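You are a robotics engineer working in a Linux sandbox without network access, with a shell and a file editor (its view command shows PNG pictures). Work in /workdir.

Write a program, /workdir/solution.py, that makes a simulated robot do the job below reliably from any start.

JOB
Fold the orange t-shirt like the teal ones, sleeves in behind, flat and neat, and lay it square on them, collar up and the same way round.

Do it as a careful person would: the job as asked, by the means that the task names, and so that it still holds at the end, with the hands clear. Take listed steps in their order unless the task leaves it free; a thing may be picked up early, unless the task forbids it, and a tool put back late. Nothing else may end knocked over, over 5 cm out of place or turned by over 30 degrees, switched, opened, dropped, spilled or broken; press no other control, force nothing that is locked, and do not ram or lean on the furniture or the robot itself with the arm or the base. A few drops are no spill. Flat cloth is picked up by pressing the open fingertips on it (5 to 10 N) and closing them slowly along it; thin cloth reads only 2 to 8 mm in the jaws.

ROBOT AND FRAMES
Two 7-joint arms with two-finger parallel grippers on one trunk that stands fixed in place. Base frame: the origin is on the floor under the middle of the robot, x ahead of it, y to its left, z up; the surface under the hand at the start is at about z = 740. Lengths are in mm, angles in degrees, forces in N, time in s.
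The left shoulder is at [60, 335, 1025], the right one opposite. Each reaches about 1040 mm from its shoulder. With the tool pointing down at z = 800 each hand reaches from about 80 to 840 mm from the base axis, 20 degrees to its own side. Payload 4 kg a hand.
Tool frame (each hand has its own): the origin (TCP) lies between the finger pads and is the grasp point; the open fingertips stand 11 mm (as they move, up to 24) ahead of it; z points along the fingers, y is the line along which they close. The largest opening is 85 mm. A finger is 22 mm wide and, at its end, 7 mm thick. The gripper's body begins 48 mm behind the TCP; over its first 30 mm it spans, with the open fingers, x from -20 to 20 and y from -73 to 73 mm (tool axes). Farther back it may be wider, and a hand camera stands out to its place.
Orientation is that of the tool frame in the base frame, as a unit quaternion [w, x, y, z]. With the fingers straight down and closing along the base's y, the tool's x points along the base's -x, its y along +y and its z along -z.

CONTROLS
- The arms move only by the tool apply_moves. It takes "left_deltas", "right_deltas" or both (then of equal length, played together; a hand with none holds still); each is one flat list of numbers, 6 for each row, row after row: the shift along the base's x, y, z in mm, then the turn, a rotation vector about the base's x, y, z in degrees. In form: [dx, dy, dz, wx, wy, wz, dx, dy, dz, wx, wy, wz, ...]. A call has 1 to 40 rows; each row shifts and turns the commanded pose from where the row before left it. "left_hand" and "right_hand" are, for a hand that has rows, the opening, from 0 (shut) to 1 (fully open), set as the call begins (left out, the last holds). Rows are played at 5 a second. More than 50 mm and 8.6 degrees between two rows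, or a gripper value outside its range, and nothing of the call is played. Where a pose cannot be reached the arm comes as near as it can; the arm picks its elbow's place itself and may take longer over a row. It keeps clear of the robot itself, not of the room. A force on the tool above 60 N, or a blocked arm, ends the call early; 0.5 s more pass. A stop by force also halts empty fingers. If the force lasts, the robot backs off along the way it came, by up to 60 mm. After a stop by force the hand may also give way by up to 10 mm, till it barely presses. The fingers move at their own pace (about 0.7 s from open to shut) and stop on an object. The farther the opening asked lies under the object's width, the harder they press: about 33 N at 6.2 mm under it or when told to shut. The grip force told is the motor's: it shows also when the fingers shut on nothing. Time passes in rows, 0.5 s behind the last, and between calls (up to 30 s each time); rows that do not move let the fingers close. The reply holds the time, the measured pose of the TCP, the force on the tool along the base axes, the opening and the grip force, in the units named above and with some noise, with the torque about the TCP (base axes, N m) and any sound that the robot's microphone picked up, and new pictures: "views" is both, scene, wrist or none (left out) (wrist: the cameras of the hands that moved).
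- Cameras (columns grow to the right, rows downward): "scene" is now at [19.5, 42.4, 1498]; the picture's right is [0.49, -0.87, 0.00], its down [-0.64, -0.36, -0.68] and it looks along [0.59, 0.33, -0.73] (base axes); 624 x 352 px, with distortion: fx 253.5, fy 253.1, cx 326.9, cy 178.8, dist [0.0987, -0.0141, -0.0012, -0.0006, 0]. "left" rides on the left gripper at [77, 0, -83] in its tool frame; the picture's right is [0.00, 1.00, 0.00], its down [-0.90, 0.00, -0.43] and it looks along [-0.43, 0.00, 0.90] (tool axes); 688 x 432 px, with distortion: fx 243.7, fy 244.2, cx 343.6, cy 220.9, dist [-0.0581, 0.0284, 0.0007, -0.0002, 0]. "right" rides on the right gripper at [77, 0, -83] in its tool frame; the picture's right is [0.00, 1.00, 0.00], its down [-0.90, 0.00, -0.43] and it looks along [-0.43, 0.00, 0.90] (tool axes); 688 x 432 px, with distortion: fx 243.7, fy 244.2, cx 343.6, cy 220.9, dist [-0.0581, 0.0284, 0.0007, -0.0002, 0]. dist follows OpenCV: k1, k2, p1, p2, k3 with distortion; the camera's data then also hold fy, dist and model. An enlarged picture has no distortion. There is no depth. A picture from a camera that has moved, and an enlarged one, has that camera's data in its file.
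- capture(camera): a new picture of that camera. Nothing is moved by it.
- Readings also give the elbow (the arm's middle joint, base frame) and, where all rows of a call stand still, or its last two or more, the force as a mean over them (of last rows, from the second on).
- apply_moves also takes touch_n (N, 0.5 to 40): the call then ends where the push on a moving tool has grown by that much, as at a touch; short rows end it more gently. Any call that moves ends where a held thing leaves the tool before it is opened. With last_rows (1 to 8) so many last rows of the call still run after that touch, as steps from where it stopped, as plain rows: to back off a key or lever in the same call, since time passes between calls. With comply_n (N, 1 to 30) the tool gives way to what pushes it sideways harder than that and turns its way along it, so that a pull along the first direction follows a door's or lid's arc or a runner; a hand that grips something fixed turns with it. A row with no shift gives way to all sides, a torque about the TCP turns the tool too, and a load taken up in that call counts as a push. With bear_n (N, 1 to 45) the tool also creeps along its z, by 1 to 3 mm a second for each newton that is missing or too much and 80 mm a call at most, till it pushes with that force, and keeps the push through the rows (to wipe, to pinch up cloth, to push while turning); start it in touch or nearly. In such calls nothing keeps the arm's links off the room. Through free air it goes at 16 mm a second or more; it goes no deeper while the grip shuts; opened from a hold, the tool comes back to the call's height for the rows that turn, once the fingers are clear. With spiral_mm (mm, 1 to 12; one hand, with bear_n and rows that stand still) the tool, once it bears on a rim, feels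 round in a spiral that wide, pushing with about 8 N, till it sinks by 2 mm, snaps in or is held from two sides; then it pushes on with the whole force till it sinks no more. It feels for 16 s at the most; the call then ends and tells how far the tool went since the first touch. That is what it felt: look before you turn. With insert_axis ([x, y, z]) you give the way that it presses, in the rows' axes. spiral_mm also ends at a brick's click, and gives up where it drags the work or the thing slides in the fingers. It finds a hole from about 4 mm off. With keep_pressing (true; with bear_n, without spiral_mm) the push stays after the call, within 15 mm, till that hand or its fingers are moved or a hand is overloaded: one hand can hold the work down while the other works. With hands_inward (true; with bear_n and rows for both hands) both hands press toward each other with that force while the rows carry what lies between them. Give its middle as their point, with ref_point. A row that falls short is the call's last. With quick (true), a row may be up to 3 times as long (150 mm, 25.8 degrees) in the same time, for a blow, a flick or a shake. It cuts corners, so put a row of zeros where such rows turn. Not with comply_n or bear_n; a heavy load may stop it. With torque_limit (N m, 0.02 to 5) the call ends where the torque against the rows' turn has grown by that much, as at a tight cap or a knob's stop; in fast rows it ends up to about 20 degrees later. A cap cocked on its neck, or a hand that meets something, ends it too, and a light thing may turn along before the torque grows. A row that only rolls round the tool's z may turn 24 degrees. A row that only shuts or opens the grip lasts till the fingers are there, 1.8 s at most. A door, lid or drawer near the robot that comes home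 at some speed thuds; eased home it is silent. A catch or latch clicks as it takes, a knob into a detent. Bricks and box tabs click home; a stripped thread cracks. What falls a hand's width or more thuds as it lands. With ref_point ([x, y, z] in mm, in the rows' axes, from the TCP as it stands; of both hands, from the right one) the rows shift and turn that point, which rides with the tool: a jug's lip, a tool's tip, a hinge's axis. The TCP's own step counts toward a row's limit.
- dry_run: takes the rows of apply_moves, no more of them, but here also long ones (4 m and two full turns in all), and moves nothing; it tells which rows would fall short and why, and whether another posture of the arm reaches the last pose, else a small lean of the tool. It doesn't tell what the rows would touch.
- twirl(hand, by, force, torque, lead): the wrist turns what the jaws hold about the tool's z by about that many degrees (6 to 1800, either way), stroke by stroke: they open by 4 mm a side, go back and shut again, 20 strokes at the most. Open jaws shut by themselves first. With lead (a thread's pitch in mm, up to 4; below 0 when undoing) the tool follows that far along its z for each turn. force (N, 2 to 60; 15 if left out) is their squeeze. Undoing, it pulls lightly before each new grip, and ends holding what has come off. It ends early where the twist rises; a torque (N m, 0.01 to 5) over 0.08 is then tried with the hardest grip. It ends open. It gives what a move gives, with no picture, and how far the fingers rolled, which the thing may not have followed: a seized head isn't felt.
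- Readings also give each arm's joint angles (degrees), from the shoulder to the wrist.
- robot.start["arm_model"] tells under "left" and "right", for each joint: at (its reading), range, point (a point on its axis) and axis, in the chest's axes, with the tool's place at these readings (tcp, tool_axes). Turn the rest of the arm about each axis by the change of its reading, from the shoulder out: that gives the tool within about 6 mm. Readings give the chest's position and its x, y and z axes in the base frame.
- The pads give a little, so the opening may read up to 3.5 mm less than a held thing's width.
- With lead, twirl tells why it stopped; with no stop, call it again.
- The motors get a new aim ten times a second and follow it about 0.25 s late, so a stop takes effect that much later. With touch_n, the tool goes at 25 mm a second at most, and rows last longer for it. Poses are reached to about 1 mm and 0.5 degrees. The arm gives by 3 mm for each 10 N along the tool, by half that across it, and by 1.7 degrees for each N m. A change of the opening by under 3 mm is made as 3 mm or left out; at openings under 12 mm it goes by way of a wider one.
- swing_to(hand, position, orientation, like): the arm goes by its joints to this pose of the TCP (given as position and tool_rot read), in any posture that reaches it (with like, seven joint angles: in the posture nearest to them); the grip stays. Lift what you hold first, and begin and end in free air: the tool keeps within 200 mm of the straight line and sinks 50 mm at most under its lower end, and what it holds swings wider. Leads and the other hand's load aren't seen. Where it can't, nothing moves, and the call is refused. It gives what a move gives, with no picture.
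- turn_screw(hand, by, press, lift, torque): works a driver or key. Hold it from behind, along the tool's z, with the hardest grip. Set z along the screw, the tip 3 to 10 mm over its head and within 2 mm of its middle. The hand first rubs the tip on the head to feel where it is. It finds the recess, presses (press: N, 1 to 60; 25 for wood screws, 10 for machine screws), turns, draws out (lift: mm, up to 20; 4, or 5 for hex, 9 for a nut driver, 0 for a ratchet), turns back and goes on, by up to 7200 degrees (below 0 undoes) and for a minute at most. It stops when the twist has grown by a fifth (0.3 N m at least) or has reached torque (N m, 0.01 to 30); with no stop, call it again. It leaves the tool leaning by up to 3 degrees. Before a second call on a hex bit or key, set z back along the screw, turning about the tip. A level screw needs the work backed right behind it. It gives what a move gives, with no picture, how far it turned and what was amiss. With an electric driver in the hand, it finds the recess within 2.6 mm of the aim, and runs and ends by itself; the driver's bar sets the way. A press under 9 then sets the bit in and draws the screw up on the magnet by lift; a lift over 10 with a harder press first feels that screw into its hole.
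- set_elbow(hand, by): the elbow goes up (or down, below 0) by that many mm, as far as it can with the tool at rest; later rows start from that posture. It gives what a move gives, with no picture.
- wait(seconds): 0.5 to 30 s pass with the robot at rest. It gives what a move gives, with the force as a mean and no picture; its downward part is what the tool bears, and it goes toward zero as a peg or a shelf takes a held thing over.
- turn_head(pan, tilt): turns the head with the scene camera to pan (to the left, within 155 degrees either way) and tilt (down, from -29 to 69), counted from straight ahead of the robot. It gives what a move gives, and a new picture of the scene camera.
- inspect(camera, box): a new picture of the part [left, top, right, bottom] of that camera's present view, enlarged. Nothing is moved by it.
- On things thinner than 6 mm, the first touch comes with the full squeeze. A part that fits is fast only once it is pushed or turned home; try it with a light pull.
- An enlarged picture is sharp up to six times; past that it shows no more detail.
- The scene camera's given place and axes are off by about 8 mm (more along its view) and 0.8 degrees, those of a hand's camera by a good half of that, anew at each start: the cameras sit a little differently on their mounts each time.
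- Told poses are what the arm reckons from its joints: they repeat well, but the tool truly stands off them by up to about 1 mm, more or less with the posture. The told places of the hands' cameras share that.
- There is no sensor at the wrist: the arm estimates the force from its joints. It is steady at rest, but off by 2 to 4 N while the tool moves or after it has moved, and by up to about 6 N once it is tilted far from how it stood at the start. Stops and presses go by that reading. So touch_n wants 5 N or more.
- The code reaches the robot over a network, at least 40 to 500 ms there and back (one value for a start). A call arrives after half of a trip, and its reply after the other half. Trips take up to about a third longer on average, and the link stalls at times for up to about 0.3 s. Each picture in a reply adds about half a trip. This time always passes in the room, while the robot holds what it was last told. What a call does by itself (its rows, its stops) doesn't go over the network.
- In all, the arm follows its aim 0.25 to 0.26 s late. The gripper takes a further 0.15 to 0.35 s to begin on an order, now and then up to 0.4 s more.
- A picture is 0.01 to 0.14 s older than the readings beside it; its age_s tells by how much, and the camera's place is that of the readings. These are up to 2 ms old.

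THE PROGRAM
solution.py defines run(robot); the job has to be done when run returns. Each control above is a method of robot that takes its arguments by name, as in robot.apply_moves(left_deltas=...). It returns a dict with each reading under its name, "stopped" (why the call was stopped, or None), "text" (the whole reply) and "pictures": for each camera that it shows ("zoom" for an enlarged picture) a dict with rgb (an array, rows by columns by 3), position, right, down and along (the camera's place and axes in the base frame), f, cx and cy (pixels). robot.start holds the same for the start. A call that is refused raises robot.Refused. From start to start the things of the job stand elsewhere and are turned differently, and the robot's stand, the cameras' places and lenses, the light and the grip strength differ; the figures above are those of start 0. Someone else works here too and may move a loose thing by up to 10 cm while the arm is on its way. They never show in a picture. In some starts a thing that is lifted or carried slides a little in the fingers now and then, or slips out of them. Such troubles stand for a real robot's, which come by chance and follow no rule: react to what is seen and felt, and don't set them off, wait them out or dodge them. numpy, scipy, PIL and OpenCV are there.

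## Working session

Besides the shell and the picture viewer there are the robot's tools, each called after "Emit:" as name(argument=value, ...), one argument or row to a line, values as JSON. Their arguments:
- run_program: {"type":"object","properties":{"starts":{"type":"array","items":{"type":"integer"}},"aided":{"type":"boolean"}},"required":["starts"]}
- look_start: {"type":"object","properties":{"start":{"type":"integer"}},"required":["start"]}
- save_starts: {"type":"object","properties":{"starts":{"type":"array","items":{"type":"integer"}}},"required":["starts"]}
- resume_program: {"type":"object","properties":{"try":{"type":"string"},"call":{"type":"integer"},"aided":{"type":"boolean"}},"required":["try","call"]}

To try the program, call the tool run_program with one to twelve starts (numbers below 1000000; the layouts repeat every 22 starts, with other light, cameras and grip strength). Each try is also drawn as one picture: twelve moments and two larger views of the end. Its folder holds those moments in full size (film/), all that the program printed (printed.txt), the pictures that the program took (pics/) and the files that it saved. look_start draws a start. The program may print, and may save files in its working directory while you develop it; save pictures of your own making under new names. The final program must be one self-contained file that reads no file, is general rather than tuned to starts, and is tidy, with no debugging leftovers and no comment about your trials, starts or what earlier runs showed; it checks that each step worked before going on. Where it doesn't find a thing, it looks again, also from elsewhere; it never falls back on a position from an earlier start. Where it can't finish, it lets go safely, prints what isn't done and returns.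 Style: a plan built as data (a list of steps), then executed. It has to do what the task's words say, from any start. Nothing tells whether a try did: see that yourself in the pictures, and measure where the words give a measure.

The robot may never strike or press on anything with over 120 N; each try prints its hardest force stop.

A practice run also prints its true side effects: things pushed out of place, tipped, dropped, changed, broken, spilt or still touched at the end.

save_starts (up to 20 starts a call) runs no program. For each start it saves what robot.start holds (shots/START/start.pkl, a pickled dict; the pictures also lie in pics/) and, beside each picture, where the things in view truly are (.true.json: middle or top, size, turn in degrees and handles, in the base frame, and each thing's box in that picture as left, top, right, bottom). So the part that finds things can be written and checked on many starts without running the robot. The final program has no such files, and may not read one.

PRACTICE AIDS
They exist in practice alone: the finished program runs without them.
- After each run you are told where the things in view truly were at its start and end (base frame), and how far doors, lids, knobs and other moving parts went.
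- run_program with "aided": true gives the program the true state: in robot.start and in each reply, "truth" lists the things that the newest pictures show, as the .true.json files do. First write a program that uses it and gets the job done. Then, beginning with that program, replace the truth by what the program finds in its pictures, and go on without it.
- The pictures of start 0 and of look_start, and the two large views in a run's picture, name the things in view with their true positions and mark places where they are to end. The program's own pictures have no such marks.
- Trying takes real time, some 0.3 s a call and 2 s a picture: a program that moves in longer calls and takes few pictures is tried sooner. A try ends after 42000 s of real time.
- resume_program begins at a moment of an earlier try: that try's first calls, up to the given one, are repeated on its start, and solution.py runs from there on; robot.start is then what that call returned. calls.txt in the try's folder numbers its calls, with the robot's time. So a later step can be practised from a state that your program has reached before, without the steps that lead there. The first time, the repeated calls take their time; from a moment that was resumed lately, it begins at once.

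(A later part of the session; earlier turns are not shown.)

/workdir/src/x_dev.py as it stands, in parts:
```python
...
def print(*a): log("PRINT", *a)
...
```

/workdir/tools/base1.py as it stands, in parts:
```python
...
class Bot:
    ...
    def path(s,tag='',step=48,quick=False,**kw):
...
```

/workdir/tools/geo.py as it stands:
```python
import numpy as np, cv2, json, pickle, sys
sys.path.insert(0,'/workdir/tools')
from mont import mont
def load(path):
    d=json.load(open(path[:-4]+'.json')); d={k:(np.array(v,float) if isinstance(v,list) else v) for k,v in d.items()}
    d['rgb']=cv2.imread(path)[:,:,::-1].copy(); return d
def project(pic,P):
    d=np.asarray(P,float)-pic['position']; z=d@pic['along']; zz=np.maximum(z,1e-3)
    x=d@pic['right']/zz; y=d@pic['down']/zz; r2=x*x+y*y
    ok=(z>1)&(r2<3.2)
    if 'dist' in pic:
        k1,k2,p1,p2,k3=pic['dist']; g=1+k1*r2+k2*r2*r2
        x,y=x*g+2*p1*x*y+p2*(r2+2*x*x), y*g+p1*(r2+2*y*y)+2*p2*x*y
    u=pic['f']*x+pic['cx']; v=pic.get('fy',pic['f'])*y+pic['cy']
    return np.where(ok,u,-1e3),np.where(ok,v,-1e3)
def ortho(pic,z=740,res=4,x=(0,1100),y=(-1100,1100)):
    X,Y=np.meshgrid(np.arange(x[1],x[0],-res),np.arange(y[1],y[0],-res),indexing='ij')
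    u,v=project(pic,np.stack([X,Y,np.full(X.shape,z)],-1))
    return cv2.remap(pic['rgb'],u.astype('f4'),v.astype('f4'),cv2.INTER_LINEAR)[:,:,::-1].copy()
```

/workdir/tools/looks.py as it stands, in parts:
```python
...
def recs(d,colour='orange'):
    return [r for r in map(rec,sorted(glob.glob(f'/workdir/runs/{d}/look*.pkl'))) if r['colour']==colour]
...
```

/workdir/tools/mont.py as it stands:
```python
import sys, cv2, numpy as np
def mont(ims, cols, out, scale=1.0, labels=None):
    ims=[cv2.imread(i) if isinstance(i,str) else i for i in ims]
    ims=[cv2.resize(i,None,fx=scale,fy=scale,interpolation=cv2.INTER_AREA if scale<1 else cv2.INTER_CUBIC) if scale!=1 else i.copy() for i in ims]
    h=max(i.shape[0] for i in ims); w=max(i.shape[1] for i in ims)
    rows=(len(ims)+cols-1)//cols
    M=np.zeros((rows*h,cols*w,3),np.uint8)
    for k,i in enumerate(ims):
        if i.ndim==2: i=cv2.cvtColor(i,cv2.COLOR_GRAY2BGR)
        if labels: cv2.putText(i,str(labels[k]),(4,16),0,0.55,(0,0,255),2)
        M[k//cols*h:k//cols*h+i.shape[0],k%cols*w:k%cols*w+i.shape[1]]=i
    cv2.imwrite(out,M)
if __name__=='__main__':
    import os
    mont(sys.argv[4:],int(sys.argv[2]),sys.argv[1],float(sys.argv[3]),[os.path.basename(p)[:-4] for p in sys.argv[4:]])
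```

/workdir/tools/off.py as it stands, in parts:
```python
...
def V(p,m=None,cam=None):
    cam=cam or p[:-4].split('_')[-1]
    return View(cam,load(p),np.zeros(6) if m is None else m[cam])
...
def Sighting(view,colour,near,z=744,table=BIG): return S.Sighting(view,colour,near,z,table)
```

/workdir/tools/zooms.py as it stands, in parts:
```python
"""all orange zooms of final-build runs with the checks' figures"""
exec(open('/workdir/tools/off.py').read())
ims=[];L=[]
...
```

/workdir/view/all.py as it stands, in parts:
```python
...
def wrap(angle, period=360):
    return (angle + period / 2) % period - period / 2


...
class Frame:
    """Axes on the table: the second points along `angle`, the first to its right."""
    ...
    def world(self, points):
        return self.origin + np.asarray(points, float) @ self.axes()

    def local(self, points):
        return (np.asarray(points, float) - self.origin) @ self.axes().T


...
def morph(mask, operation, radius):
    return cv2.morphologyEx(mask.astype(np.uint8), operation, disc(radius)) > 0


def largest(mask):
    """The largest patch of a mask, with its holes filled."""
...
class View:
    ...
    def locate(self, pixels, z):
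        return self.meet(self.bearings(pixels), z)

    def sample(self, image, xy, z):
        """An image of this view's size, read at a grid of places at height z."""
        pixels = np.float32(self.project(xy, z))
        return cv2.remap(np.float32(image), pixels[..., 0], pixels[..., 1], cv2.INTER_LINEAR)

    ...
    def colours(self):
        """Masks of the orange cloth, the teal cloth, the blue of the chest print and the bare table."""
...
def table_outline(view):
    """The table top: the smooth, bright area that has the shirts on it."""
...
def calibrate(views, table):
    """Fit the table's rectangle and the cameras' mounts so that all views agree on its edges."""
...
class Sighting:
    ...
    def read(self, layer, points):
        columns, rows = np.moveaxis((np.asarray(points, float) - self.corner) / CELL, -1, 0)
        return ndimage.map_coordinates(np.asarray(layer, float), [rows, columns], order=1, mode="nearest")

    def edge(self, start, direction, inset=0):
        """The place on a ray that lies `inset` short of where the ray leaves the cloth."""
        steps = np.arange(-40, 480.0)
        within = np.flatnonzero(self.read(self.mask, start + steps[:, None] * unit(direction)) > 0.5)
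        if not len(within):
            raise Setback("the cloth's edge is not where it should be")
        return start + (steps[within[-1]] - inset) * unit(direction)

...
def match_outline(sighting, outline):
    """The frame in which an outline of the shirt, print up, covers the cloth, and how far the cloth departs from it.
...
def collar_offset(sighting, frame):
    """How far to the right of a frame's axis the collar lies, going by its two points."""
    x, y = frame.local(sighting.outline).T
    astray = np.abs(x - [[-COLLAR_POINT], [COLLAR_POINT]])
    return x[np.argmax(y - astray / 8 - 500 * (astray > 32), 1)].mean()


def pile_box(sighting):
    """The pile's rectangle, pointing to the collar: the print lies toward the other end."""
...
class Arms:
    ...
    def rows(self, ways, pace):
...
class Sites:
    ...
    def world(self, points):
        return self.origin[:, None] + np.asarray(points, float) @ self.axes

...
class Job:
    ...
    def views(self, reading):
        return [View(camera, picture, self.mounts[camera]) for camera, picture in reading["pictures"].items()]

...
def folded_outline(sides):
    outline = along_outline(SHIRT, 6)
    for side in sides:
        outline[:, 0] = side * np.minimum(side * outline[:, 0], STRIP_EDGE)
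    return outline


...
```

View /workdir/view/a.png

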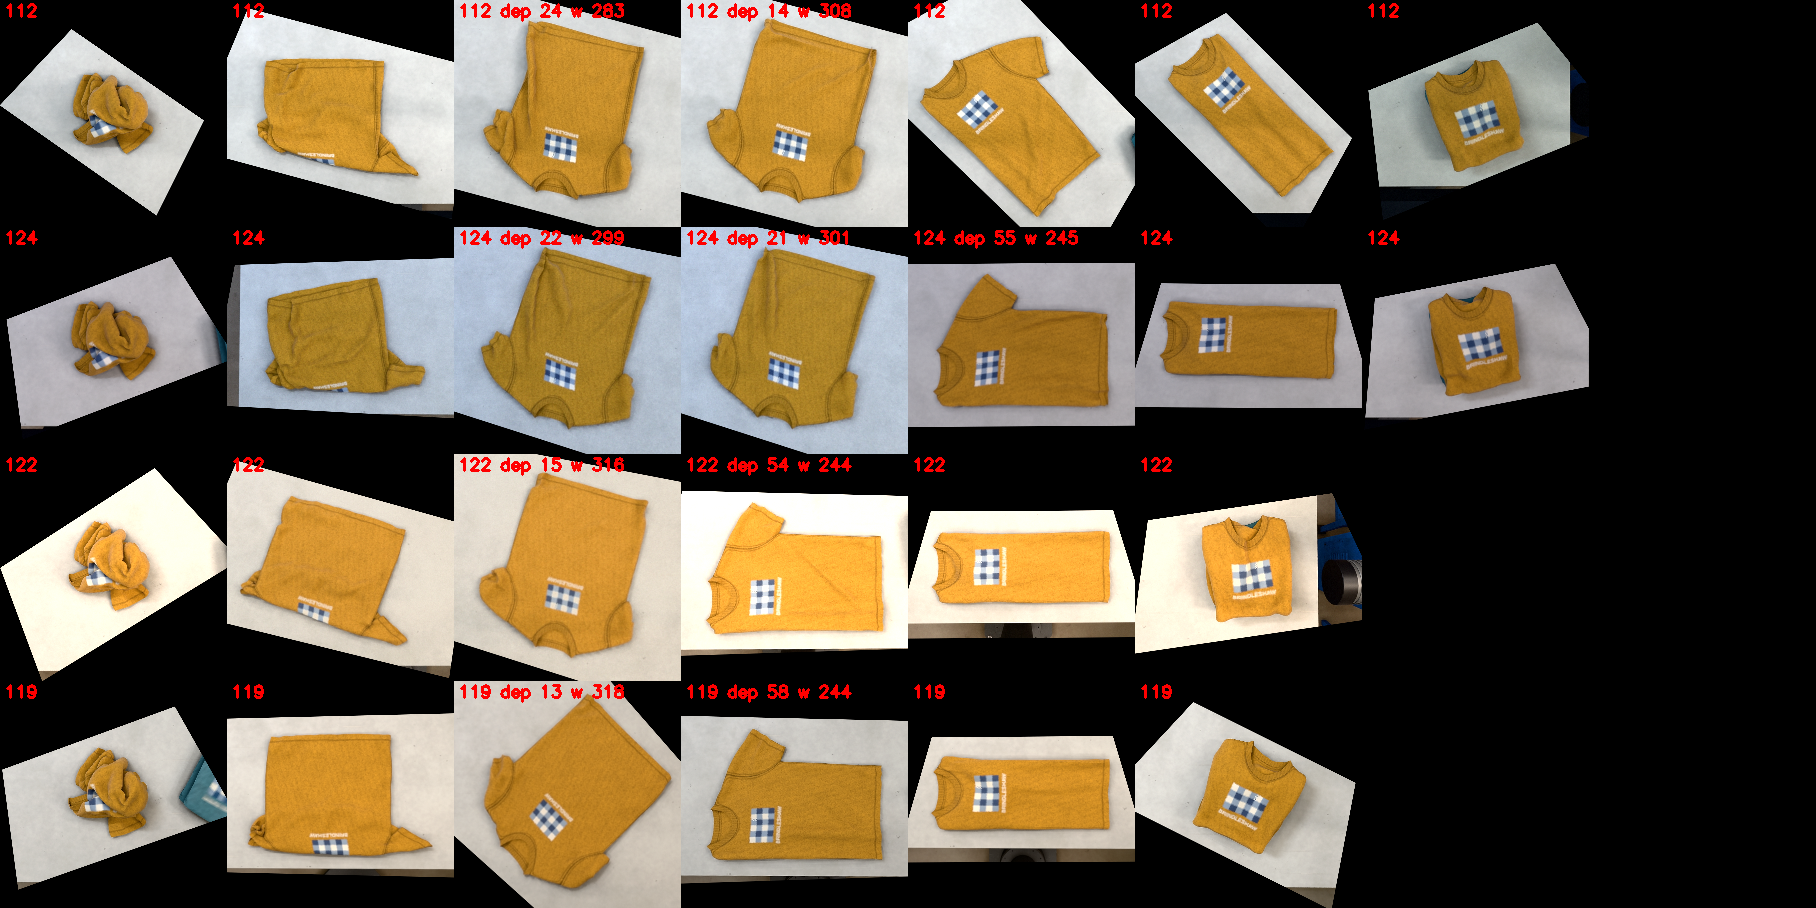

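View /workdir/view/b.png

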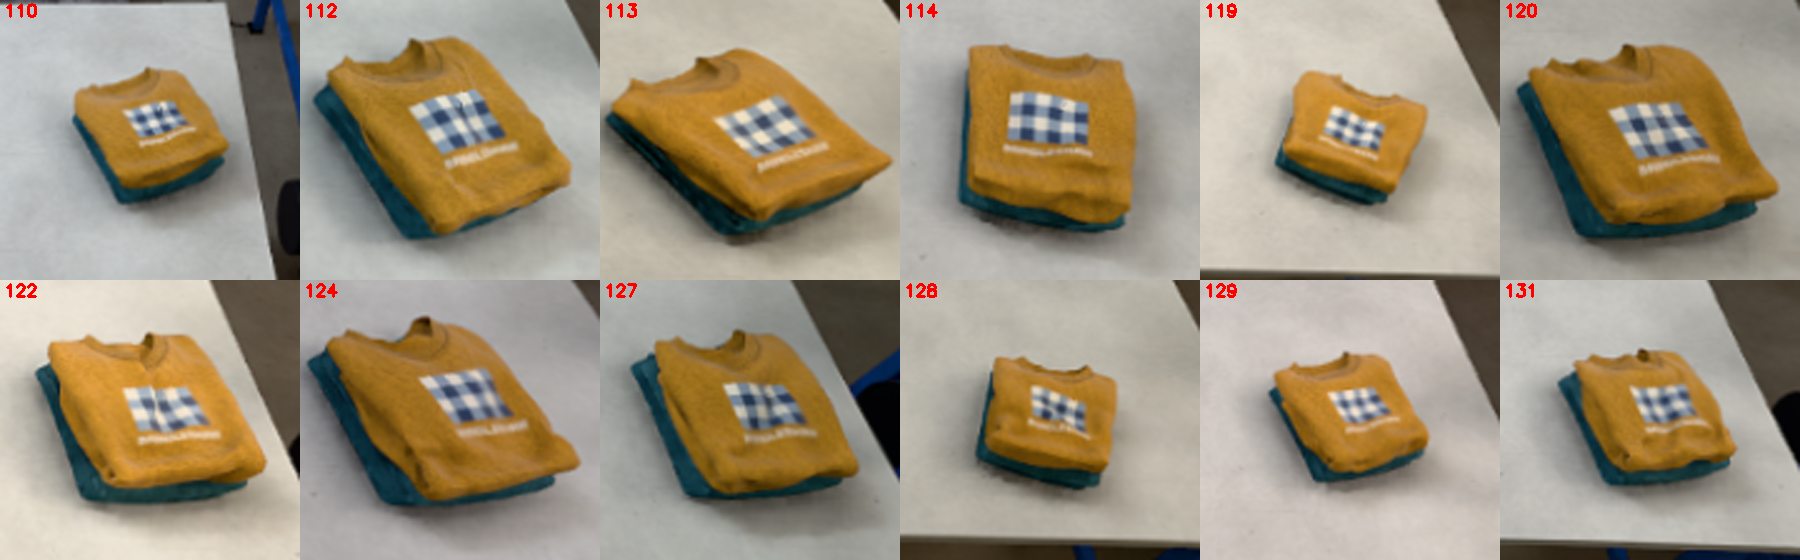

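Emit:
run_program(
  starts=[111,115,116,117,118,121,123,125,126,130,132,135],
)

```text
start 111: the program ran to its end; ended at 276 s after 111 calls; force stops 0; side effects: none; picture: runs/028_start111/film.png
truly, at the start (base frame, mm): orange t-shirt middle [484.0, -248.0, 775.0], its own corners (two of the hem, then the upper outer ends) [[494.0, -293.0, 743.0], [497.0, -251.0, 741.0], [551.0, -195.0, 741.0], [384.0, -278.0, 741.0]], the middle of its top edge [464.0, -196.0, 746.0], 21% lying open; folded teal t-shirt middle [373.0, -551.0, 771.0], turned -83.0 degrees; folded teal t-shirt middle [385.0, -541.0, 750.0], turned -85.0 degrees
truly, at the end (base frame, mm): orange t-shirt middle [365.0, -548.0, 797.0], its own corners (two of the hem, then the upper outer ends) [[453.0, -491.0, 787.0], [453.0, -573.0, 787.0], [419.0, -516.0, 807.0], [396.0, -560.0, 787.0]], the middle of its top edge [475.0, -539.0, 783.0], 27% lying open
Step: find the table and the pile
Step: find the orange shirt
Step: open it out
Step: lay it flat, print up
Step: fold one side in behind
Step: fold the other side in behind
Step: fold the shirt in half and lay it square on the pile
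Done: the shirt lies folded on the pile.

start 115: the program ran to its end; ended at 252 s after 108 calls; force stops 0; side effects: none; picture: runs/028_start115/film.png
truly, at the start (base frame, mm): orange t-shirt middle [589.0, -52.0, 775.0], its own corners (two of the hem, then the upper outer ends) [[586.0, -98.0, 743.0], [600.0, -59.0, 741.0], [668.0, -19.0, 741.0], [484.0, -54.0, 741.0]], the middle of its top edge [584.0, 3.0, 746.0], 20% lying open; folded teal t-shirt middle [563.0, -445.0, 771.0], turned -63.0 degrees; folded teal t-shirt middle [570.0, -440.0, 750.0], turned -66.0 degrees
truly, at the end (base frame, mm): orange t-shirt middle [551.0, -448.0, 800.0], its own corners (two of the hem, then the upper outer ends) [[601.0, -402.0, 787.0], [648.0, -437.0, 784.0], [567.0, -419.0, 811.0], [563.0, -396.0, 804.0]], the middle of its top edge [639.0, -399.0, 783.0], 25% lying open; folded teal t-shirt middle [563.0, -445.0, 771.0], turned -63.0 degrees
Step: find the table and the pile
Step: find the orange shirt
Step: open it out
Step: lay it flat, print up
Step: fold one side in behind
Step: fold the other side in behind
Step: fold the shirt in half and lay it square on the pile
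Done: the shirt lies folded on the pile.

start 116: the program ran to its end; ended at 221 s after 108 calls; force stops 0; side effects: none; picture: runs/028_start116/film.png
truly, at the start (base frame, mm): orange t-shirt middle [544.0, -128.0, 775.0], its own corners (two of the hem, then the upper outer ends) [[548.0, -174.0, 743.0], [557.0, -133.0, 741.0], [618.0, -85.0, 741.0], [441.0, -143.0, 741.0]], the middle of its top edge [532.0, -74.0, 746.0], 21% lying open; folded teal t-shirt middle [539.0, -402.0, 771.0], turned -95.0 degrees; folded teal t-shirt middle [549.0, -404.0, 750.0], turned -98.0 degrees
truly, at the end (base frame, mm): orange t-shirt middle [535.0, -402.0, 797.0], its own corners (two of the hem, then the upper outer ends) [[606.0, -379.0, 785.0], [616.0, -464.0, 788.0], [610.0, -395.0, 797.0], [573.0, -429.0, 789.0]], the middle of its top edge [620.0, -413.0, 784.0], 27% lying open; folded teal t-shirt middle [539.0, -402.0, 771.0], turned -95.0 degrees
Step: find the table and the pile
Step: find the orange shirt
Step: open it out
Step: lay it flat, print up
Step: fold one side in behind
Step: fold the other side in behind
Step: fold the shirt in half and lay it square on the pile
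Done: the shirt lies folded on the pile.

start 117: the program ran to its end; ended at 219 s after 105 calls; force stops 0; side effects: none; picture: runs/028_start117/film.png
truly, at the start (base frame, mm): orange t-shirt middle [515.0, -30.0, 775.0], its own corners (two of the hem, then the upper outer ends) [[503.0, -74.0, 743.0], [524.0, -39.0, 741.0], [599.0, -14.0, 741.0], [412.0, -10.0, 741.0]], the middle of its top edge [521.0, 25.0, 746.0], 20% lying open
truly, at the end (base frame, mm): orange t-shirt middle [565.0, -489.0, 798.0], its own corners (two of the hem, then the upper outer ends) [[631.0, -447.0, 787.0], [656.0, -530.0, 786.0], [621.0, -469.0, 804.0], [609.0, -502.0, 790.0]], the middle of its top edge [667.0, -484.0, 784.0], 27% lying open
Step: find the table and the pile
Step: find the orange shirt
Step: open it out
Step: lay it flat, print up
Step: fold one side in behind
Step: fold the other side in behind
Step: fold the shirt in half and lay it square on the pile
Done: the shirt lies folded on the pile.

start 118: the program ran to its end; ended at 211 s after 108 calls; force stops 0; side effects: none; picture: runs/028_start118/film.png
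truly, at the start (base frame, mm): orange t-shirt middle [599.0, -27.0, 775.0], its own corners (two of the hem, then the upper outer ends) [[617.0, -69.0, 743.0], [611.0, -28.0, 741.0], [653.0, 38.0, 741.0], [506.0, -77.0, 741.0]], the middle of its top edge [569.0, 19.0, 746.0], 21% lying open; folded teal t-shirt middle [567.0, -392.0, 771.0], turned -60.0 degrees; folded teal t-shirt middle [573.0, -387.0, 750.0], turned -63.0 degrees
truly, at the end (base frame, mm): orange t-shirt middle [556.0, -397.0, 796.0], its own corners (two of the hem, then the upper outer ends) [[589.0, -317.0, 787.0], [652.0, -405.0, 786.0], [596.0, -340.0, 789.0], [592.0, -383.0, 786.0]], the middle of its top edge [658.0, -334.0, 783.0], 29% lying open; folded teal t-shirt middle [567.0, -392.0, 771.0], turned -60.0 degrees
Step: find the table and the pile
Step: find the orange shirt
Step: open it out
Step: lay it flat, print up
Step: fold one side in behind
Step: fold the other side in behind
Step: fold the shirt in half and lay it square on the pile
Done: the shirt lies folded on the pile.

start 121: the program ran to its end; ended at 239 s after 111 calls; force stops 0; side effects: none; picture: runs/028_start121/film.png
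truly, at the start (base frame, mm): orange t-shirt middle [665.0, -389.0, 775.0], its own corners (two of the hem, then the upper outer ends) [[662.0, -343.0, 743.0], [654.0, -384.0, 741.0], [591.0, -432.0, 741.0], [769.0, -374.0, 741.0]], the middle of its top edge [677.0, -443.0, 746.0], 21% lying open; folded teal t-shirt middle [569.0, -14.0, 771.0], turned 114.0 degrees; folded teal t-shirt middle [561.0, -20.0, 750.0], turned 111.0 degrees
truly, at the end (base frame, mm): orange t-shirt middle [578.0, -10.0, 796.0], its own corners (two of the hem, then the upper outer ends) [[527.0, -71.0, 788.0], [483.0, 10.0, 784.0], [560.0, -57.0, 799.0], [510.0, -6.0, 801.0]], the middle of its top edge [470.0, -54.0, 783.0], 28% lying open
Step: find the table and the pile
Step: find the orange shirt
Step: open it out
Step: lay it flat, print up
Step: fold one side in behind
Step: fold the other side in behind
Step: fold the shirt in half and lay it square on the pile
Done: the shirt lies folded on the pile.

start 123: the program ran to its end; ended at 228 s after 108 calls; force stops 0; side effects: none; picture: runs/028_start123/film.png
truly, at the start (base frame, mm): orange t-shirt middle [399.0, 56.0, 775.0], its own corners (two of the hem, then the upper outer ends) [[406.0, 10.0, 743.0], [411.0, 51.0, 741.0], [469.0, 104.0, 741.0], [297.0, 33.0, 741.0]], the middle of its top edge [383.0, 109.0, 746.0], 21% lying open; folded teal t-shirt middle [368.0, -246.0, 771.0], turned -91.0 degrees; folded teal t-shirt middle [378.0, -244.0, 750.0], turned -93.0 degrees
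truly, at the end (base frame, mm): orange t-shirt middle [357.0, -247.0, 796.0], its own corners (two of the hem, then the upper outer ends) [[425.0, -172.0, 800.0], [440.0, -291.0, 786.0], [411.0, -245.0, 787.0], [390.0, -234.0, 786.0]], the middle of its top edge [476.0, -258.0, 783.0], 29% lying open
Step: find the table and the pile
Step: find the orange shirt
Step: open it out
Step: lay it flat, print up
Step: fold one side in behind
Step: fold the other side in behind
Step: fold the shirt in half and lay it square on the pile
Done: the shirt lies folded on the pile.

start 125: the program ran to its end; ended at 247 s after 104 calls; force stops 0; side effects: none; picture: runs/028_start125/film.png
truly, at the start (base frame, mm): orange t-shirt middle [451.0, 9.0, 775.0], its own corners (two of the hem, then the upper outer ends) [[443.0, -37.0, 743.0], [461.0, 1.0, 741.0], [532.0, 33.0, 741.0], [346.0, 18.0, 741.0]], the middle of its top edge [451.0, 64.0, 746.0], 20% lying open; folded teal t-shirt middle [521.0, -217.0, 771.0], turned -84.0 degrees; folded teal t-shirt middle [533.0, -209.0, 750.0], turned -87.0 degrees
truly, at the end (base frame, mm): orange t-shirt middle [509.0, -220.0, 798.0], its own corners (two of the hem, then the upper outer ends) [[580.0, -166.0, 785.0], [594.0, -268.0, 786.0], [564.0, -201.0, 803.0], [553.0, -230.0, 787.0]], the middle of its top edge [623.0, -213.0, 783.0], 28% lying open
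Step: find the table and the pile
Step: find the orange shirt
Step: open it out
Step: lay it flat, print up
Step: fold one side in behind
Step: fold the other side in behind
Step: fold the shirt in half and lay it square on the pile
Done: the shirt lies folded on the pile.

start 126: the program ran to its end; ended at 288 s after 133 calls; force stops 0; side effects: none; picture: runs/028_start126/film.png
truly, at the start (base frame, mm): orange t-shirt middle [579.0, -343.0, 775.0], its own corners (two of the hem, then the upper outer ends) [[582.0, -389.0, 743.0], [591.0, -349.0, 741.0], [652.0, -300.0, 741.0], [475.0, -360.0, 741.0]], the middle of its top edge [566.0, -290.0, 746.0], 21% lying open; folded teal t-shirt middle [500.0, -735.0, 771.0], turned -82.0 degrees; folded teal t-shirt middle [511.0, -724.0, 750.0], turned -84.0 degrees
truly, at the end (base frame, mm): orange t-shirt middle [493.0, -728.0, 796.0], its own corners (two of the hem, then the upper outer ends) [[562.0, -689.0, 784.0], [582.0, -776.0, 791.0], [534.0, -716.0, 792.0], [551.0, -731.0, 792.0]], the middle of its top edge [602.0, -706.0, 783.0], 29% lying open
Step: find the table and the pile
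Step: find the orange shirt
Step: open it out
Step: lay it flat, print up
Step: fold one side in behind
Step: fold the other side in behind
Step: have the pile within reach of both hands
Step: fold the shirt in half and lay it square on the pile
Step: leave the pile in its place
Done: the shirt lies folded on the pile.

start 130: the program ran to its end; ended at 218 s after 108 calls; force stops 0; side effects: none; picture: runs/028_start130/film.png
truly, at the start (base frame, mm): orange t-shirt middle [662.0, -381.0, 775.0], its own corners (two of the hem, then the upper outer ends) [[654.0, -336.0, 743.0], [650.0, -377.0, 741.0], [592.0, -431.0, 741.0], [764.0, -356.0, 741.0]], the middle of its top edge [679.0, -433.0, 746.0], 20% lying open; folded teal t-shirt middle [608.0, 85.0, 771.0], turned 88.0 degrees; folded teal t-shirt middle [598.0, 84.0, 750.0], turned 85.0 degrees
truly, at the end (base frame, mm): orange t-shirt middle [624.0, 82.0, 797.0], its own corners (two of the hem, then the upper outer ends) [[547.0, 53.0, 791.0], [536.0, 114.0, 788.0], [584.0, 29.0, 794.0], [586.0, 114.0, 795.0]], the middle of its top edge [509.0, 88.0, 783.0], 26% lying open
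Step: find the table and the pile
Step: find the orange shirt
Step: open it out
Step: lay it flat, print up
Step: fold one side in behind
Step: fold the other side in behind
Step: fold the shirt in half and lay it square on the pile
Done: the shirt lies folded on the pile.

start 132: the program ran to its end; ended at 286 s after 112 calls; force stops 0; side effects: none; picture: runs/028_start132/film.png
truly, at the start (base frame, mm): orange t-shirt middle [577.0, 426.0, 775.0], its own corners (two of the hem, then the upper outer ends) [[574.0, 380.0, 743.0], [588.0, 419.0, 741.0], [656.0, 458.0, 741.0], [472.0, 425.0, 741.0]], the middle of its top edge [572.0, 481.0, 746.0], 21% lying open; folded teal t-shirt middle [637.0, -76.0, 771.0], turned -66.0 degrees; folded teal t-shirt middle [644.0, -69.0, 750.0], turned -68.0 degrees
truly, at the end (base frame, mm): orange t-shirt middle [628.0, -85.0, 796.0], its own corners (two of the hem, then the upper outer ends) [[685.0, -25.0, 789.0], [724.0, -76.0, 790.0], [687.0, -56.0, 788.0], [654.0, -59.0, 792.0]], the middle of its top edge [731.0, -45.0, 783.0], 29% lying open
Step: find the table and the pile
Step: find the orange shirt
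Step: open it out
Step: lay it flat, print up
Step: fold one side in behind
Step: fold the other side in behind
Step: fold the shirt in half and lay it square on the pile
Done: the shirt lies folded on the pile.

start 135: the program ran to its end; ended at 300 s after 131 calls; force stops 0; side effects: none; picture: runs/028_start135/film.png
truly, at the start (base frame, mm): orange t-shirt middle [561.0, -367.0, 775.0], its own corners (two of the hem, then the upper outer ends) [[572.0, -412.0, 743.0], [574.0, -370.0, 741.0], [627.0, -313.0, 741.0], [461.0, -399.0, 741.0]], the middle of its top edge [540.0, -315.0, 746.0], 20% lying open; folded teal t-shirt middle [614.0, -637.0, 771.0], turned -67.0 degrees; folded teal t-shirt middle [621.0, -630.0, 750.0], turned -70.0 degrees
truly, at the end (base frame, mm): orange t-shirt middle [603.0, -634.0, 799.0], its own corners (two of the hem, then the upper outer ends) [[665.0, -588.0, 789.0], [685.0, -638.0, 791.0], [657.0, -595.0, 800.0], [626.0, -614.0, 797.0]], the middle of its top edge [701.0, -595.0, 784.0], 27% lying open
Step: find the table and the pile
Step: find the orange shirt
Step: open it out
Step: lay it flat, print up
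Step: fold one side in behind
Step: fold the other side in behind
Step: have the pile within reach of both hands
Step: fold the shirt in half and lay it square on the pile
Step: leave the pile in its place
Done: the shirt lies folded on the pile.
```

```bash
cd /workdir; python3 tools/finals.py 028
```

```text
start111  edges L/R/fold/collar out: [ 6  2 -6 -2] size [198. 216.] w [171, 187, 193] turn -4 fill 0.90 collar 3 print [  8. -19.] teal print [  0. -28.]
start115  edges L/R/fold/collar out: [-10   5  -2  -9] size [183. 219.] w [168, 180, 173] turn -1 fill 0.91 collar 6 print [ 11. -31.] teal print [  4. -27.]
start116  edges L/R/fold/collar out: [ 5 11 -3  1] size [204. 224.] w [170, 194, 202] turn -3 fill 0.89 collar 3 print [  8. -19.] teal print [  1. -29.]
start117  edges L/R/fold/collar out: [ 8  6 -2 -1] size [203. 218.] w [164, 187, 201] turn 5 fill 0.86 collar 3 print [ 10. -19.] teal print [  4. -27.]
start118  edges L/R/fold/collar out: [8 4 3 4] size [202. 230.] w [162, 189, 197] turn 3 fill 0.87 collar -7 print [  9. -13.] teal print [  4. -27.]
start121  edges L/R/fold/collar out: [ 4  4 -5  4] size [197. 227.] w [173, 188, 195] turn -1 fill 0.90 collar 5 print [  5. -12.] teal print [  1. -25.]
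start123  edges L/R/fold/collar out: [-1 16 -5  3] size [204. 226.] w [174, 198, 193] turn 2 fill 0.88 collar 16 print [ 21. -17.] teal print [  1. -28.]
start125  edges L/R/fold/collar out: [ 0 11 -3 -2] size [199. 224.] w [164, 191, 191] turn -0 fill 0.88 collar 7 print [ 10. -19.] teal print [  2. -27.]
start126  edges L/R/fold/collar out: [ 5 11 -3 -2] size [205. 223.] w [175, 198, 203] turn -1 fill 0.90 collar 4 print [  5. -21.] teal print [  1. -27.]
start126 (own frame) edges L/R/fold/collar out: [ 7  7 -1 -1] size [202. 223.] w [174, 197, 200] turn -3 fill 0.90 collar 1 print [ -3. -21.] teal print [  1. -27.]
start130  edges L/R/fold/collar out: [-1 -2  4 -2] size [186. 231.] w [156, 178, 184] turn 1 fill 0.89 collar -1 print [  8. -19.] teal print [  2. -26.]
start132  edges L/R/fold/collar out: [-2 15 -3 -4] size [203. 221.] w [176, 199, 202] turn 0 fill 0.90 collar 13 print [ 12. -24.] teal print [  1. -27.]
start135  edges L/R/fold/collar out: [ -2  15 -13  -1] size [202. 214.] w [165, 187, 202] turn 1 fill 0.88 collar 11 print [ 14. -17.] teal print [  2. -26.]
start135 (own frame) edges L/R/fold/collar out: [ 7  7 -5 -5] size [203. 216.] w [167, 190, 200] turn -2 fill 0.88 collar 4 print [  2. -26.] teal print [  2. -26.]
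```

View /workdir/view/b.png

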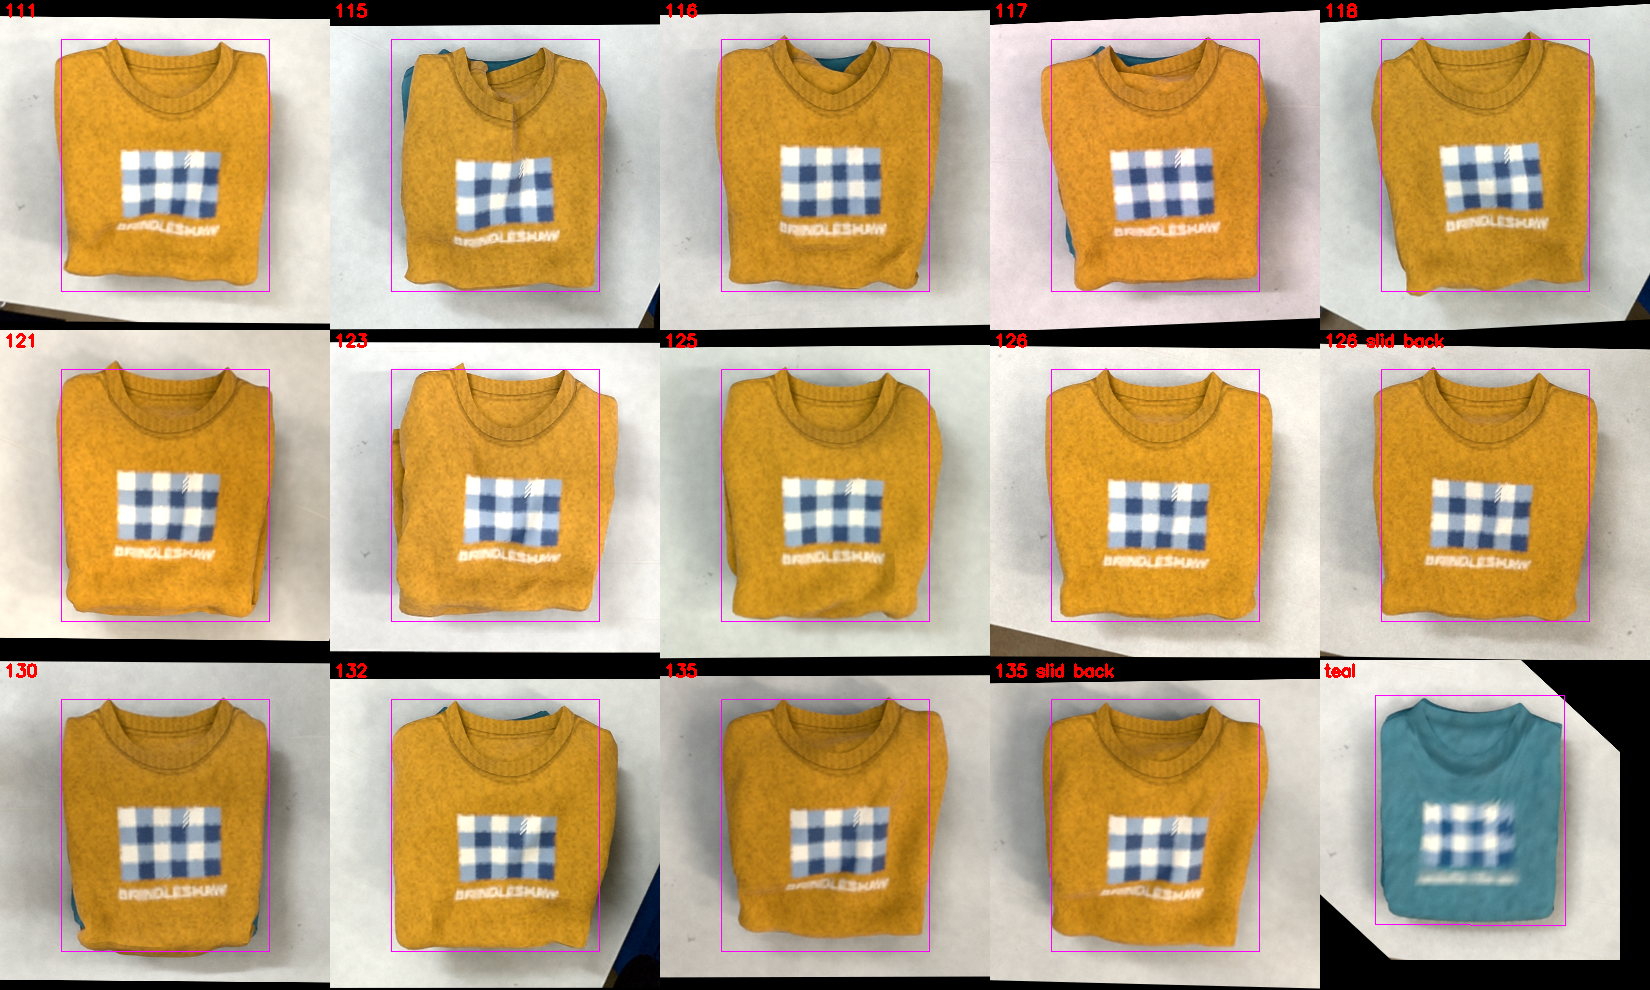

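```bash
cd /workdir; ls runs/028_start123/pics | grep png | tr '\n' ' '; echo; head -n 12 runs/028_start123/calls.txt
cat > tools/replay.py <<'E'
"""rebuild calibration and the last looks of a final-build run; cached in view/replay_*.pkl"""
exec(open('/workdir/tools/off.py').read())
TRUE={0:(637,-76,-66),1:(373,-551,-83),2:(393,-397,-68),3:(614,-637,-67),4:(443,-260,-100),5:(563,-445,-63),6:(539,-402,-95),8:(567.5,-392,-60),9:(610,-425,-118),10:(457,-376,-81),11:(569,-14,114),12:(504,-421,-83),13:(368,-246.5,-91),14:(398.5,-553,-80),15:(521,-217,-84),16:(500,-735,-82),17:(398,-464,-83),18:(546,-364,-108),19:(551,-333,-74),20:(608,85,88),21:(495,-429,-78)}
def replay(d):
    P=sorted(glob.glob(d+'/pics/*.png')); first=[p for p in P if 'zoom' not in p]
    scene=[p for p in first if 'scene' in p][1]; views=[V(p) for p in first if p<=scene]
    table,mounts=calibrate(views,table_outline(views[-1])); looks=[]
    for k,p in enumerate(P):
        if 'zoom' in p:
            cam=P[k-1][:-4].split('_')[-1]; v=V(p,mounts,cam); c=max(('teal','orange'),key=lambda c:v.colours()[c].sum()); looks.append((c,v))
    return table,looks
def sight(v,c,z): return Sighting(v,c,v.locate(np.argwhere(v.colours()[c])[:,::-1].mean(0),z),z)
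def data(d):
    table,looks=replay(d); n=int(d.split('start')[1]); k=max(i for i,(c,_) in enumerate(looks) if c=='teal')
    j=max(i for i,(c,_) in enumerate(looks[:k]) if c=='orange')
    teal=sight(looks[k][1],'teal',769); B=pile_box(teal); strip=sight(looks[j][1],'orange',744); end=sight(looks[k+1][1],'orange',798); half=sight(looks[j-1][1],'orange',744)
    frame,dep=match_outline(strip,folded_outline((-1,1))); side=min((-1,1),key=lambda s:match_outline(half,folded_outline((s,)))[1])
    fold=frame.world((0,frame.local(strip.outline)[:,1].max()-B.size[1])); mid=Frame(np.mean([strip.edge(fold,frame.angle+t) for t in (90,-90)],0),frame.angle)
    true=TRUE.get(n%22) if n%22 not in (3,9,16) else None
    return dict(n=n,side=side,dep=dep,strip=mid.local(strip.outline),strip_collar=collar_offset(strip,mid),end=end.outline,end_print=end.print.mean(0),pile=(B.origin,B.angle,B.size),true=true,area=end.area)
if __name__=='__main__':
    pickle.dump([data(d) for d in sorted(glob.glob(f'/workdir/runs/{sys.argv[1]}_*'))],open(f'/workdir/view/replay_{sys.argv[1]}.pkl','wb'))
E
(python3 tools/replay.py 027 & python3 tools/replay.py 028; wait)
cat > tools/bias.py <<'E'
exec(open('/workdir/tools/off.py').read())
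D=[x for r in sys.argv[1:] for x in pickle.load(open(f'/workdir/view/replay_{r}.pkl','rb'))]; rows=[]
for x in sorted(D,key=lambda x:x['n']):
    B=Frame(*x['pile'][:2]); T=Frame(np.array(x['true'][:2]),x['true'][2]+90) if x['true'] else B
    s=x['strip']; up=s[s[:,1]>0]; lo=s[s[:,1]<0]; o=T.local(x['end']); m=B.local(x['end'])
    ext=lambda p:(-p[:,0].min(),p[:,0].max())
    out=np.r_[ext(o),-o[:,1].min(),o[:,1].max()]-[94.5,94.5,114.5,114.5]
    print(x['n'],'side',x['side'],'pile err',T.local(B.origin).round(1),'%.1f'%wrap(B.angle-T.angle),'upper',np.round(ext(up)),'mid',np.round(ext(s[np.abs(s[:,1])<8])),'lower',np.round(ext(lo)),'col %.0f'%x['strip_collar'],'| out',out.round().astype(int),'' if x['true'] else '(vs seen pile)')
    rows.append([np.diff(ext(up))[0]/2,np.diff(ext(lo))[0]/2,x['strip_collar'],np.diff(ext(m))[0]/2,np.diff(ext(o))[0]/2,sum(ext(up)),sum(ext(o))])
R=np.array(rows); print('mean',R.mean(0),'sd',R.std(0)); print(np.corrcoef(R.T).round(2)*100)
E
python3 tools/bias.py 027 028
```

```text
000_left.png 000_right.png 000_scene.png 001_left.png 001_right.png 002_left.png 002_right.png 004_scene.png 005_scene.png 007_left.png 007_right.png 007_scene.png 010_right.png 011_zoom.png 015_right.png 016_zoom.png 017_scene.png 019_left.png 019_right.png 019_scene.png 022_left.png 023_zoom.png 024_scene.png 028_left.png 028_right.png 045_left.png 046_zoom.png 047_scene.png 049_left.png 049_right.png 067_left.png 068_zoom.png 069_scene.png 073_left.png 073_right.png 088_left.png 089_zoom.png 090_scene.png 092_left.png 092_right.png 104_left.png 105_zoom.png 106_scene.png 109_right.png 110_zoom.png 112_left.png 112_right.png 119_left.png 119_right.png 127_right.png 128_zoom.png 
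1 3.3 s apply_moves
2 5.7 s apply_moves
3 7.0 s turn_head
4 8.7 s turn_head
5 9.9 s apply_moves
6 10.9 s apply_moves
7 12.7 s apply_moves
8 13.7 s apply_moves
9 13.8 s capture
10 14.0 s inspect
11 16.3 s apply_moves
12 18.0 s apply_moves
110 side -1 pile err [-4.2 -1.7] -0.7 upper [92. 97.] mid [92. 91.] lower [92. 92.] col 3 | out [ 6  8 -3  3] 
111 side -1 pile err [-2.9  1.5] 0.5 upper [92. 89.] mid [91. 89.] lower [92. 90.] col -0 | out [ 9  1 -9 -1] 
112 side -1 pile err [-2.8 -3.5] -1.5 upper [89. 90.] mid [87. 87.] lower [88. 92.] col -1 | out [-8  8  1 -2] 
113 side 1 pile err [0. 0.] 0.0 upper [94. 91.] mid [90. 90.] lower [90. 90.] col -3 | out [ 4  6 -8 -2] (vs seen pile)
114 side -1 pile err [-2.   2.6] 0.8 upper [87. 88.] mid [87. 87.] lower [91. 90.] col 3 | out [ 0  1 -4  5] 
115 side -1 pile err [-5.2 -2.2] -0.4 upper [89. 92.] mid [88. 89.] lower [88. 89.] col 6 | out [ -4   0  -2 -10] 
116 side -1 pile err [-0.6  0.1] -0.6 upper [88. 90.] mid [86. 86.] lower [86. 89.] col 3 | out [ 4  9 -5  0] 
117 side -1 pile err [0. 0.] 0.0 upper [86. 90.] mid [85. 85.] lower [87. 86.] col 6 | out [ 8  7  0 -2] (vs seen pile)
118 side -1 pile err [-2.  -0.6] 0.4 upper [93. 89.] mid [86. 85.] lower [88. 86.] col -0 | out [10  4  3  3] 
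119 side -1 pile err [0. 0.] 0.0 upper [90. 96.] mid [87. 87.] lower [88. 88.] col 5 | out [14  7 -6  2] (vs seen pile)
120 side -1 pile err [ 1.3 -0.5] 1.4 upper [87. 87.] mid [86. 85.] lower [88. 88.] col -2 | out [-8 10 -3 -5] 
121 side 1 pile err [-2.2 -0.1] -0.3 upper [92. 88.] mid [85. 85.] lower [88. 85.] col -2 | out [ 3  2 -7  3] 
122 side -1 pile err [0.2 1.2] 1.0 upper [86. 90.] mid [86. 86.] lower [86. 90.] col 6 | out [-2  7 -3  3] 
123 side -1 pile err [-0.6  1.1] 1.0 upper [92. 94.] mid [89. 89.] lower [93. 89.] col -2 | out [ 3 13 -6  4] 
124 side -1 pile err [ 0.9 -2.5] 0.8 upper [91. 90.] mid [87. 87.] lower [90. 88.] col 3 | out [-9  8  0 -4] 
125 side -1 pile err [ 0.7 -2.5] 0.1 upper [90. 90.] mid [88. 89.] lower [88. 89.] col 4 | out [-1 13  1 -3] 
126 side 1 pile err [0. 0.] 0.0 upper [98. 91.] mid [92. 90.] lower [93. 92.] col -5 | out [ 8  9 -7  3] (vs seen pile)
127 side -1 pile err [-0.1 -0.3] 0.9 upper [89. 93.] mid [85. 86.] lower [86. 90.] col 4 | out [-5 11 -2 -2] 
128 side -1 pile err [-1.3  0.5] -0.2 upper [88. 88.] mid [86. 85.] lower [87. 86.] col -1 | out [ 1  0 -4 -2] 
129 side -1 pile err [0.6 1.3] 0.5 upper [91. 92.] mid [88. 89.] lower [89. 93.] col -0 | out [ 2 10 -4  2] 
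130 side 1 pile err [-0.3 -1.3] -0.2 upper [87. 89.] mid [82. 83.] lower [83. 85.] col -1 | out [-1 -6  3 -5] 
131 side -1 pile err [0.5 1.4] 0.6 upper [90. 91.] mid [86. 85.] lower [88. 90.] col 4 | out [-2  5 -9  2] 
132 side -1 pile err [ 1.8 -1.8] 1.2 upper [95. 98.] mid [90. 90.] lower [90. 90.] col 5 | out [-1 17  1 -7] 
135 side -1 pile err [0. 0.] 0.0 upper [92. 94.] mid [89. 89.] lower [89. 89.] col 4 | out [  2  14 -10  -2] (vs seen pile)
mean [  0.4   0.2   1.6   3.7   2.8 181.5 197.3] sd [1.5 1.1 3.3 3.8 4.1 4.7 7.5]
[[100.  40.  71.  20.  19.   6.   9.]
 [ 40. 100.  38.  31.  37. -27. -25.]
 [ 71.  38. 100.  19.  19.  -4.   5.]
 [ 20.  31.  19. 100.  93.  10. -22.]
 [ 19.  37.  19.  93. 100.   9. -12.]
 [  6. -27.  -4.  10.   9. 100.  65.]
 [  9. -25.   5. -22. -12.  65. 100.]]
```

```bash
cd /workdir
cat > tools/heights.py <<'E'
exec(open('/workdir/tools/looks.py').read().split("if __name__")[0])
ims=[];L=[]
for d in sorted((os.path.basename(p) for a in sys.argv[1:] for p in glob.glob(f'/workdir/runs/{a}*')),key=lambda d:int(d.split('start')[1])):
    R={r['step']:r for r in recs(d)}
    for tag in 'AB':
        if 'stereo'+tag+'0' not in R: continue
        a,b=R['stereo'+tag+'0'],R['stereo'+tag+'1']; F=Frame(np.array(a['pile'][0]),a['pile'][1]); st=np.arange(-130,130,1.0); xy=F.world(np.stack(np.meshgrid(st,-st),-1))
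        zs=np.arange(776,846,1.0); C=[]
        g=[np.log(r['zview'].rgb.astype('f4').sum(2)+30) for r in (a,b)]
        for z in zs:
            p,q=(r['zview'].sample(x,xy,z) for r,x in zip((a,b),g)); p,q=(x-cv2.GaussianBlur(x,(0,0),4) for x in (p,q)); B=lambda x:cv2.GaussianBlur(x,(0,0),7)
            C.append(B(p*q)/np.sqrt(B(p*p)*B(q*q)+1e-10))
        C=np.array(C); H=cv2.medianBlur(np.uint8(zs[C.argmax(0)]-776),11).astype(float)+776
        m=morph(a['zview'].sample(a['zview'].colours()['orange'],xy,800)>0.5,cv2.MORPH_CLOSE,3); m=morph(largest(m),cv2.MORPH_ERODE,6)
        print(d,tag,'true top',a['truth']['top_z']-782,'percentiles 5/50/95',np.percentile(H[m]-782,[5,50,95]))
        im=cv2.applyColorMap(np.uint8(np.clip((H-782)*5,0,255)),cv2.COLORMAP_TURBO); im[~m]=0
        ims.append(np.vstack([a['zview'].sample(a['zview'].rgb,xy,805).astype('u1')[:,:,::-1],im])); L.append(d[9:]+tag+' top %d'%(a['truth']['top_z']-782))
mont(ims,7,'/workdir/view/b.png',1,L)
E
python3 tools/heights.py 021
```

```text
021_start89 A true top 42.0 percentiles 5/50/95 [14. 31. 40.]
021_start93 A true top 39.0 percentiles 5/50/95 [ 2. 28. 37.]
021_start93 B true top 38.0 percentiles 5/50/95 [ 6. 28. 35.]
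021_start94 A true top 40.0 percentiles 5/50/95 [10. 31. 40.]
021_start94 B true top 38.0 percentiles 5/50/95 [ 9. 29. 37.]
021_start95 A true top 43.0 percentiles 5/50/95 [16. 29. 39.]
021_start95 B true top 40.0 percentiles 5/50/95 [16. 28. 37.]
021_start96 A true top 42.0 percentiles 5/50/95 [ 9. 27. 40.]
021_start96 B true top 39.0 percentiles 5/50/95 [ 9. 27. 37.]
021_start99 A true top 43.0 percentiles 5/50/95 [ 9. 28. 38.]
021_start101 A true top 48.0 percentiles 5/50/95 [ 7. 31. 46.]
021_start103 A true top 40.0 percentiles 5/50/95 [ 7. 32. 39.]
021_start104 A true top 39.0 percentiles 5/50/95 [10. 26. 34.]
021_start108 A true top 48.0 percentiles 5/50/95 [ 6. 31. 45.]
```

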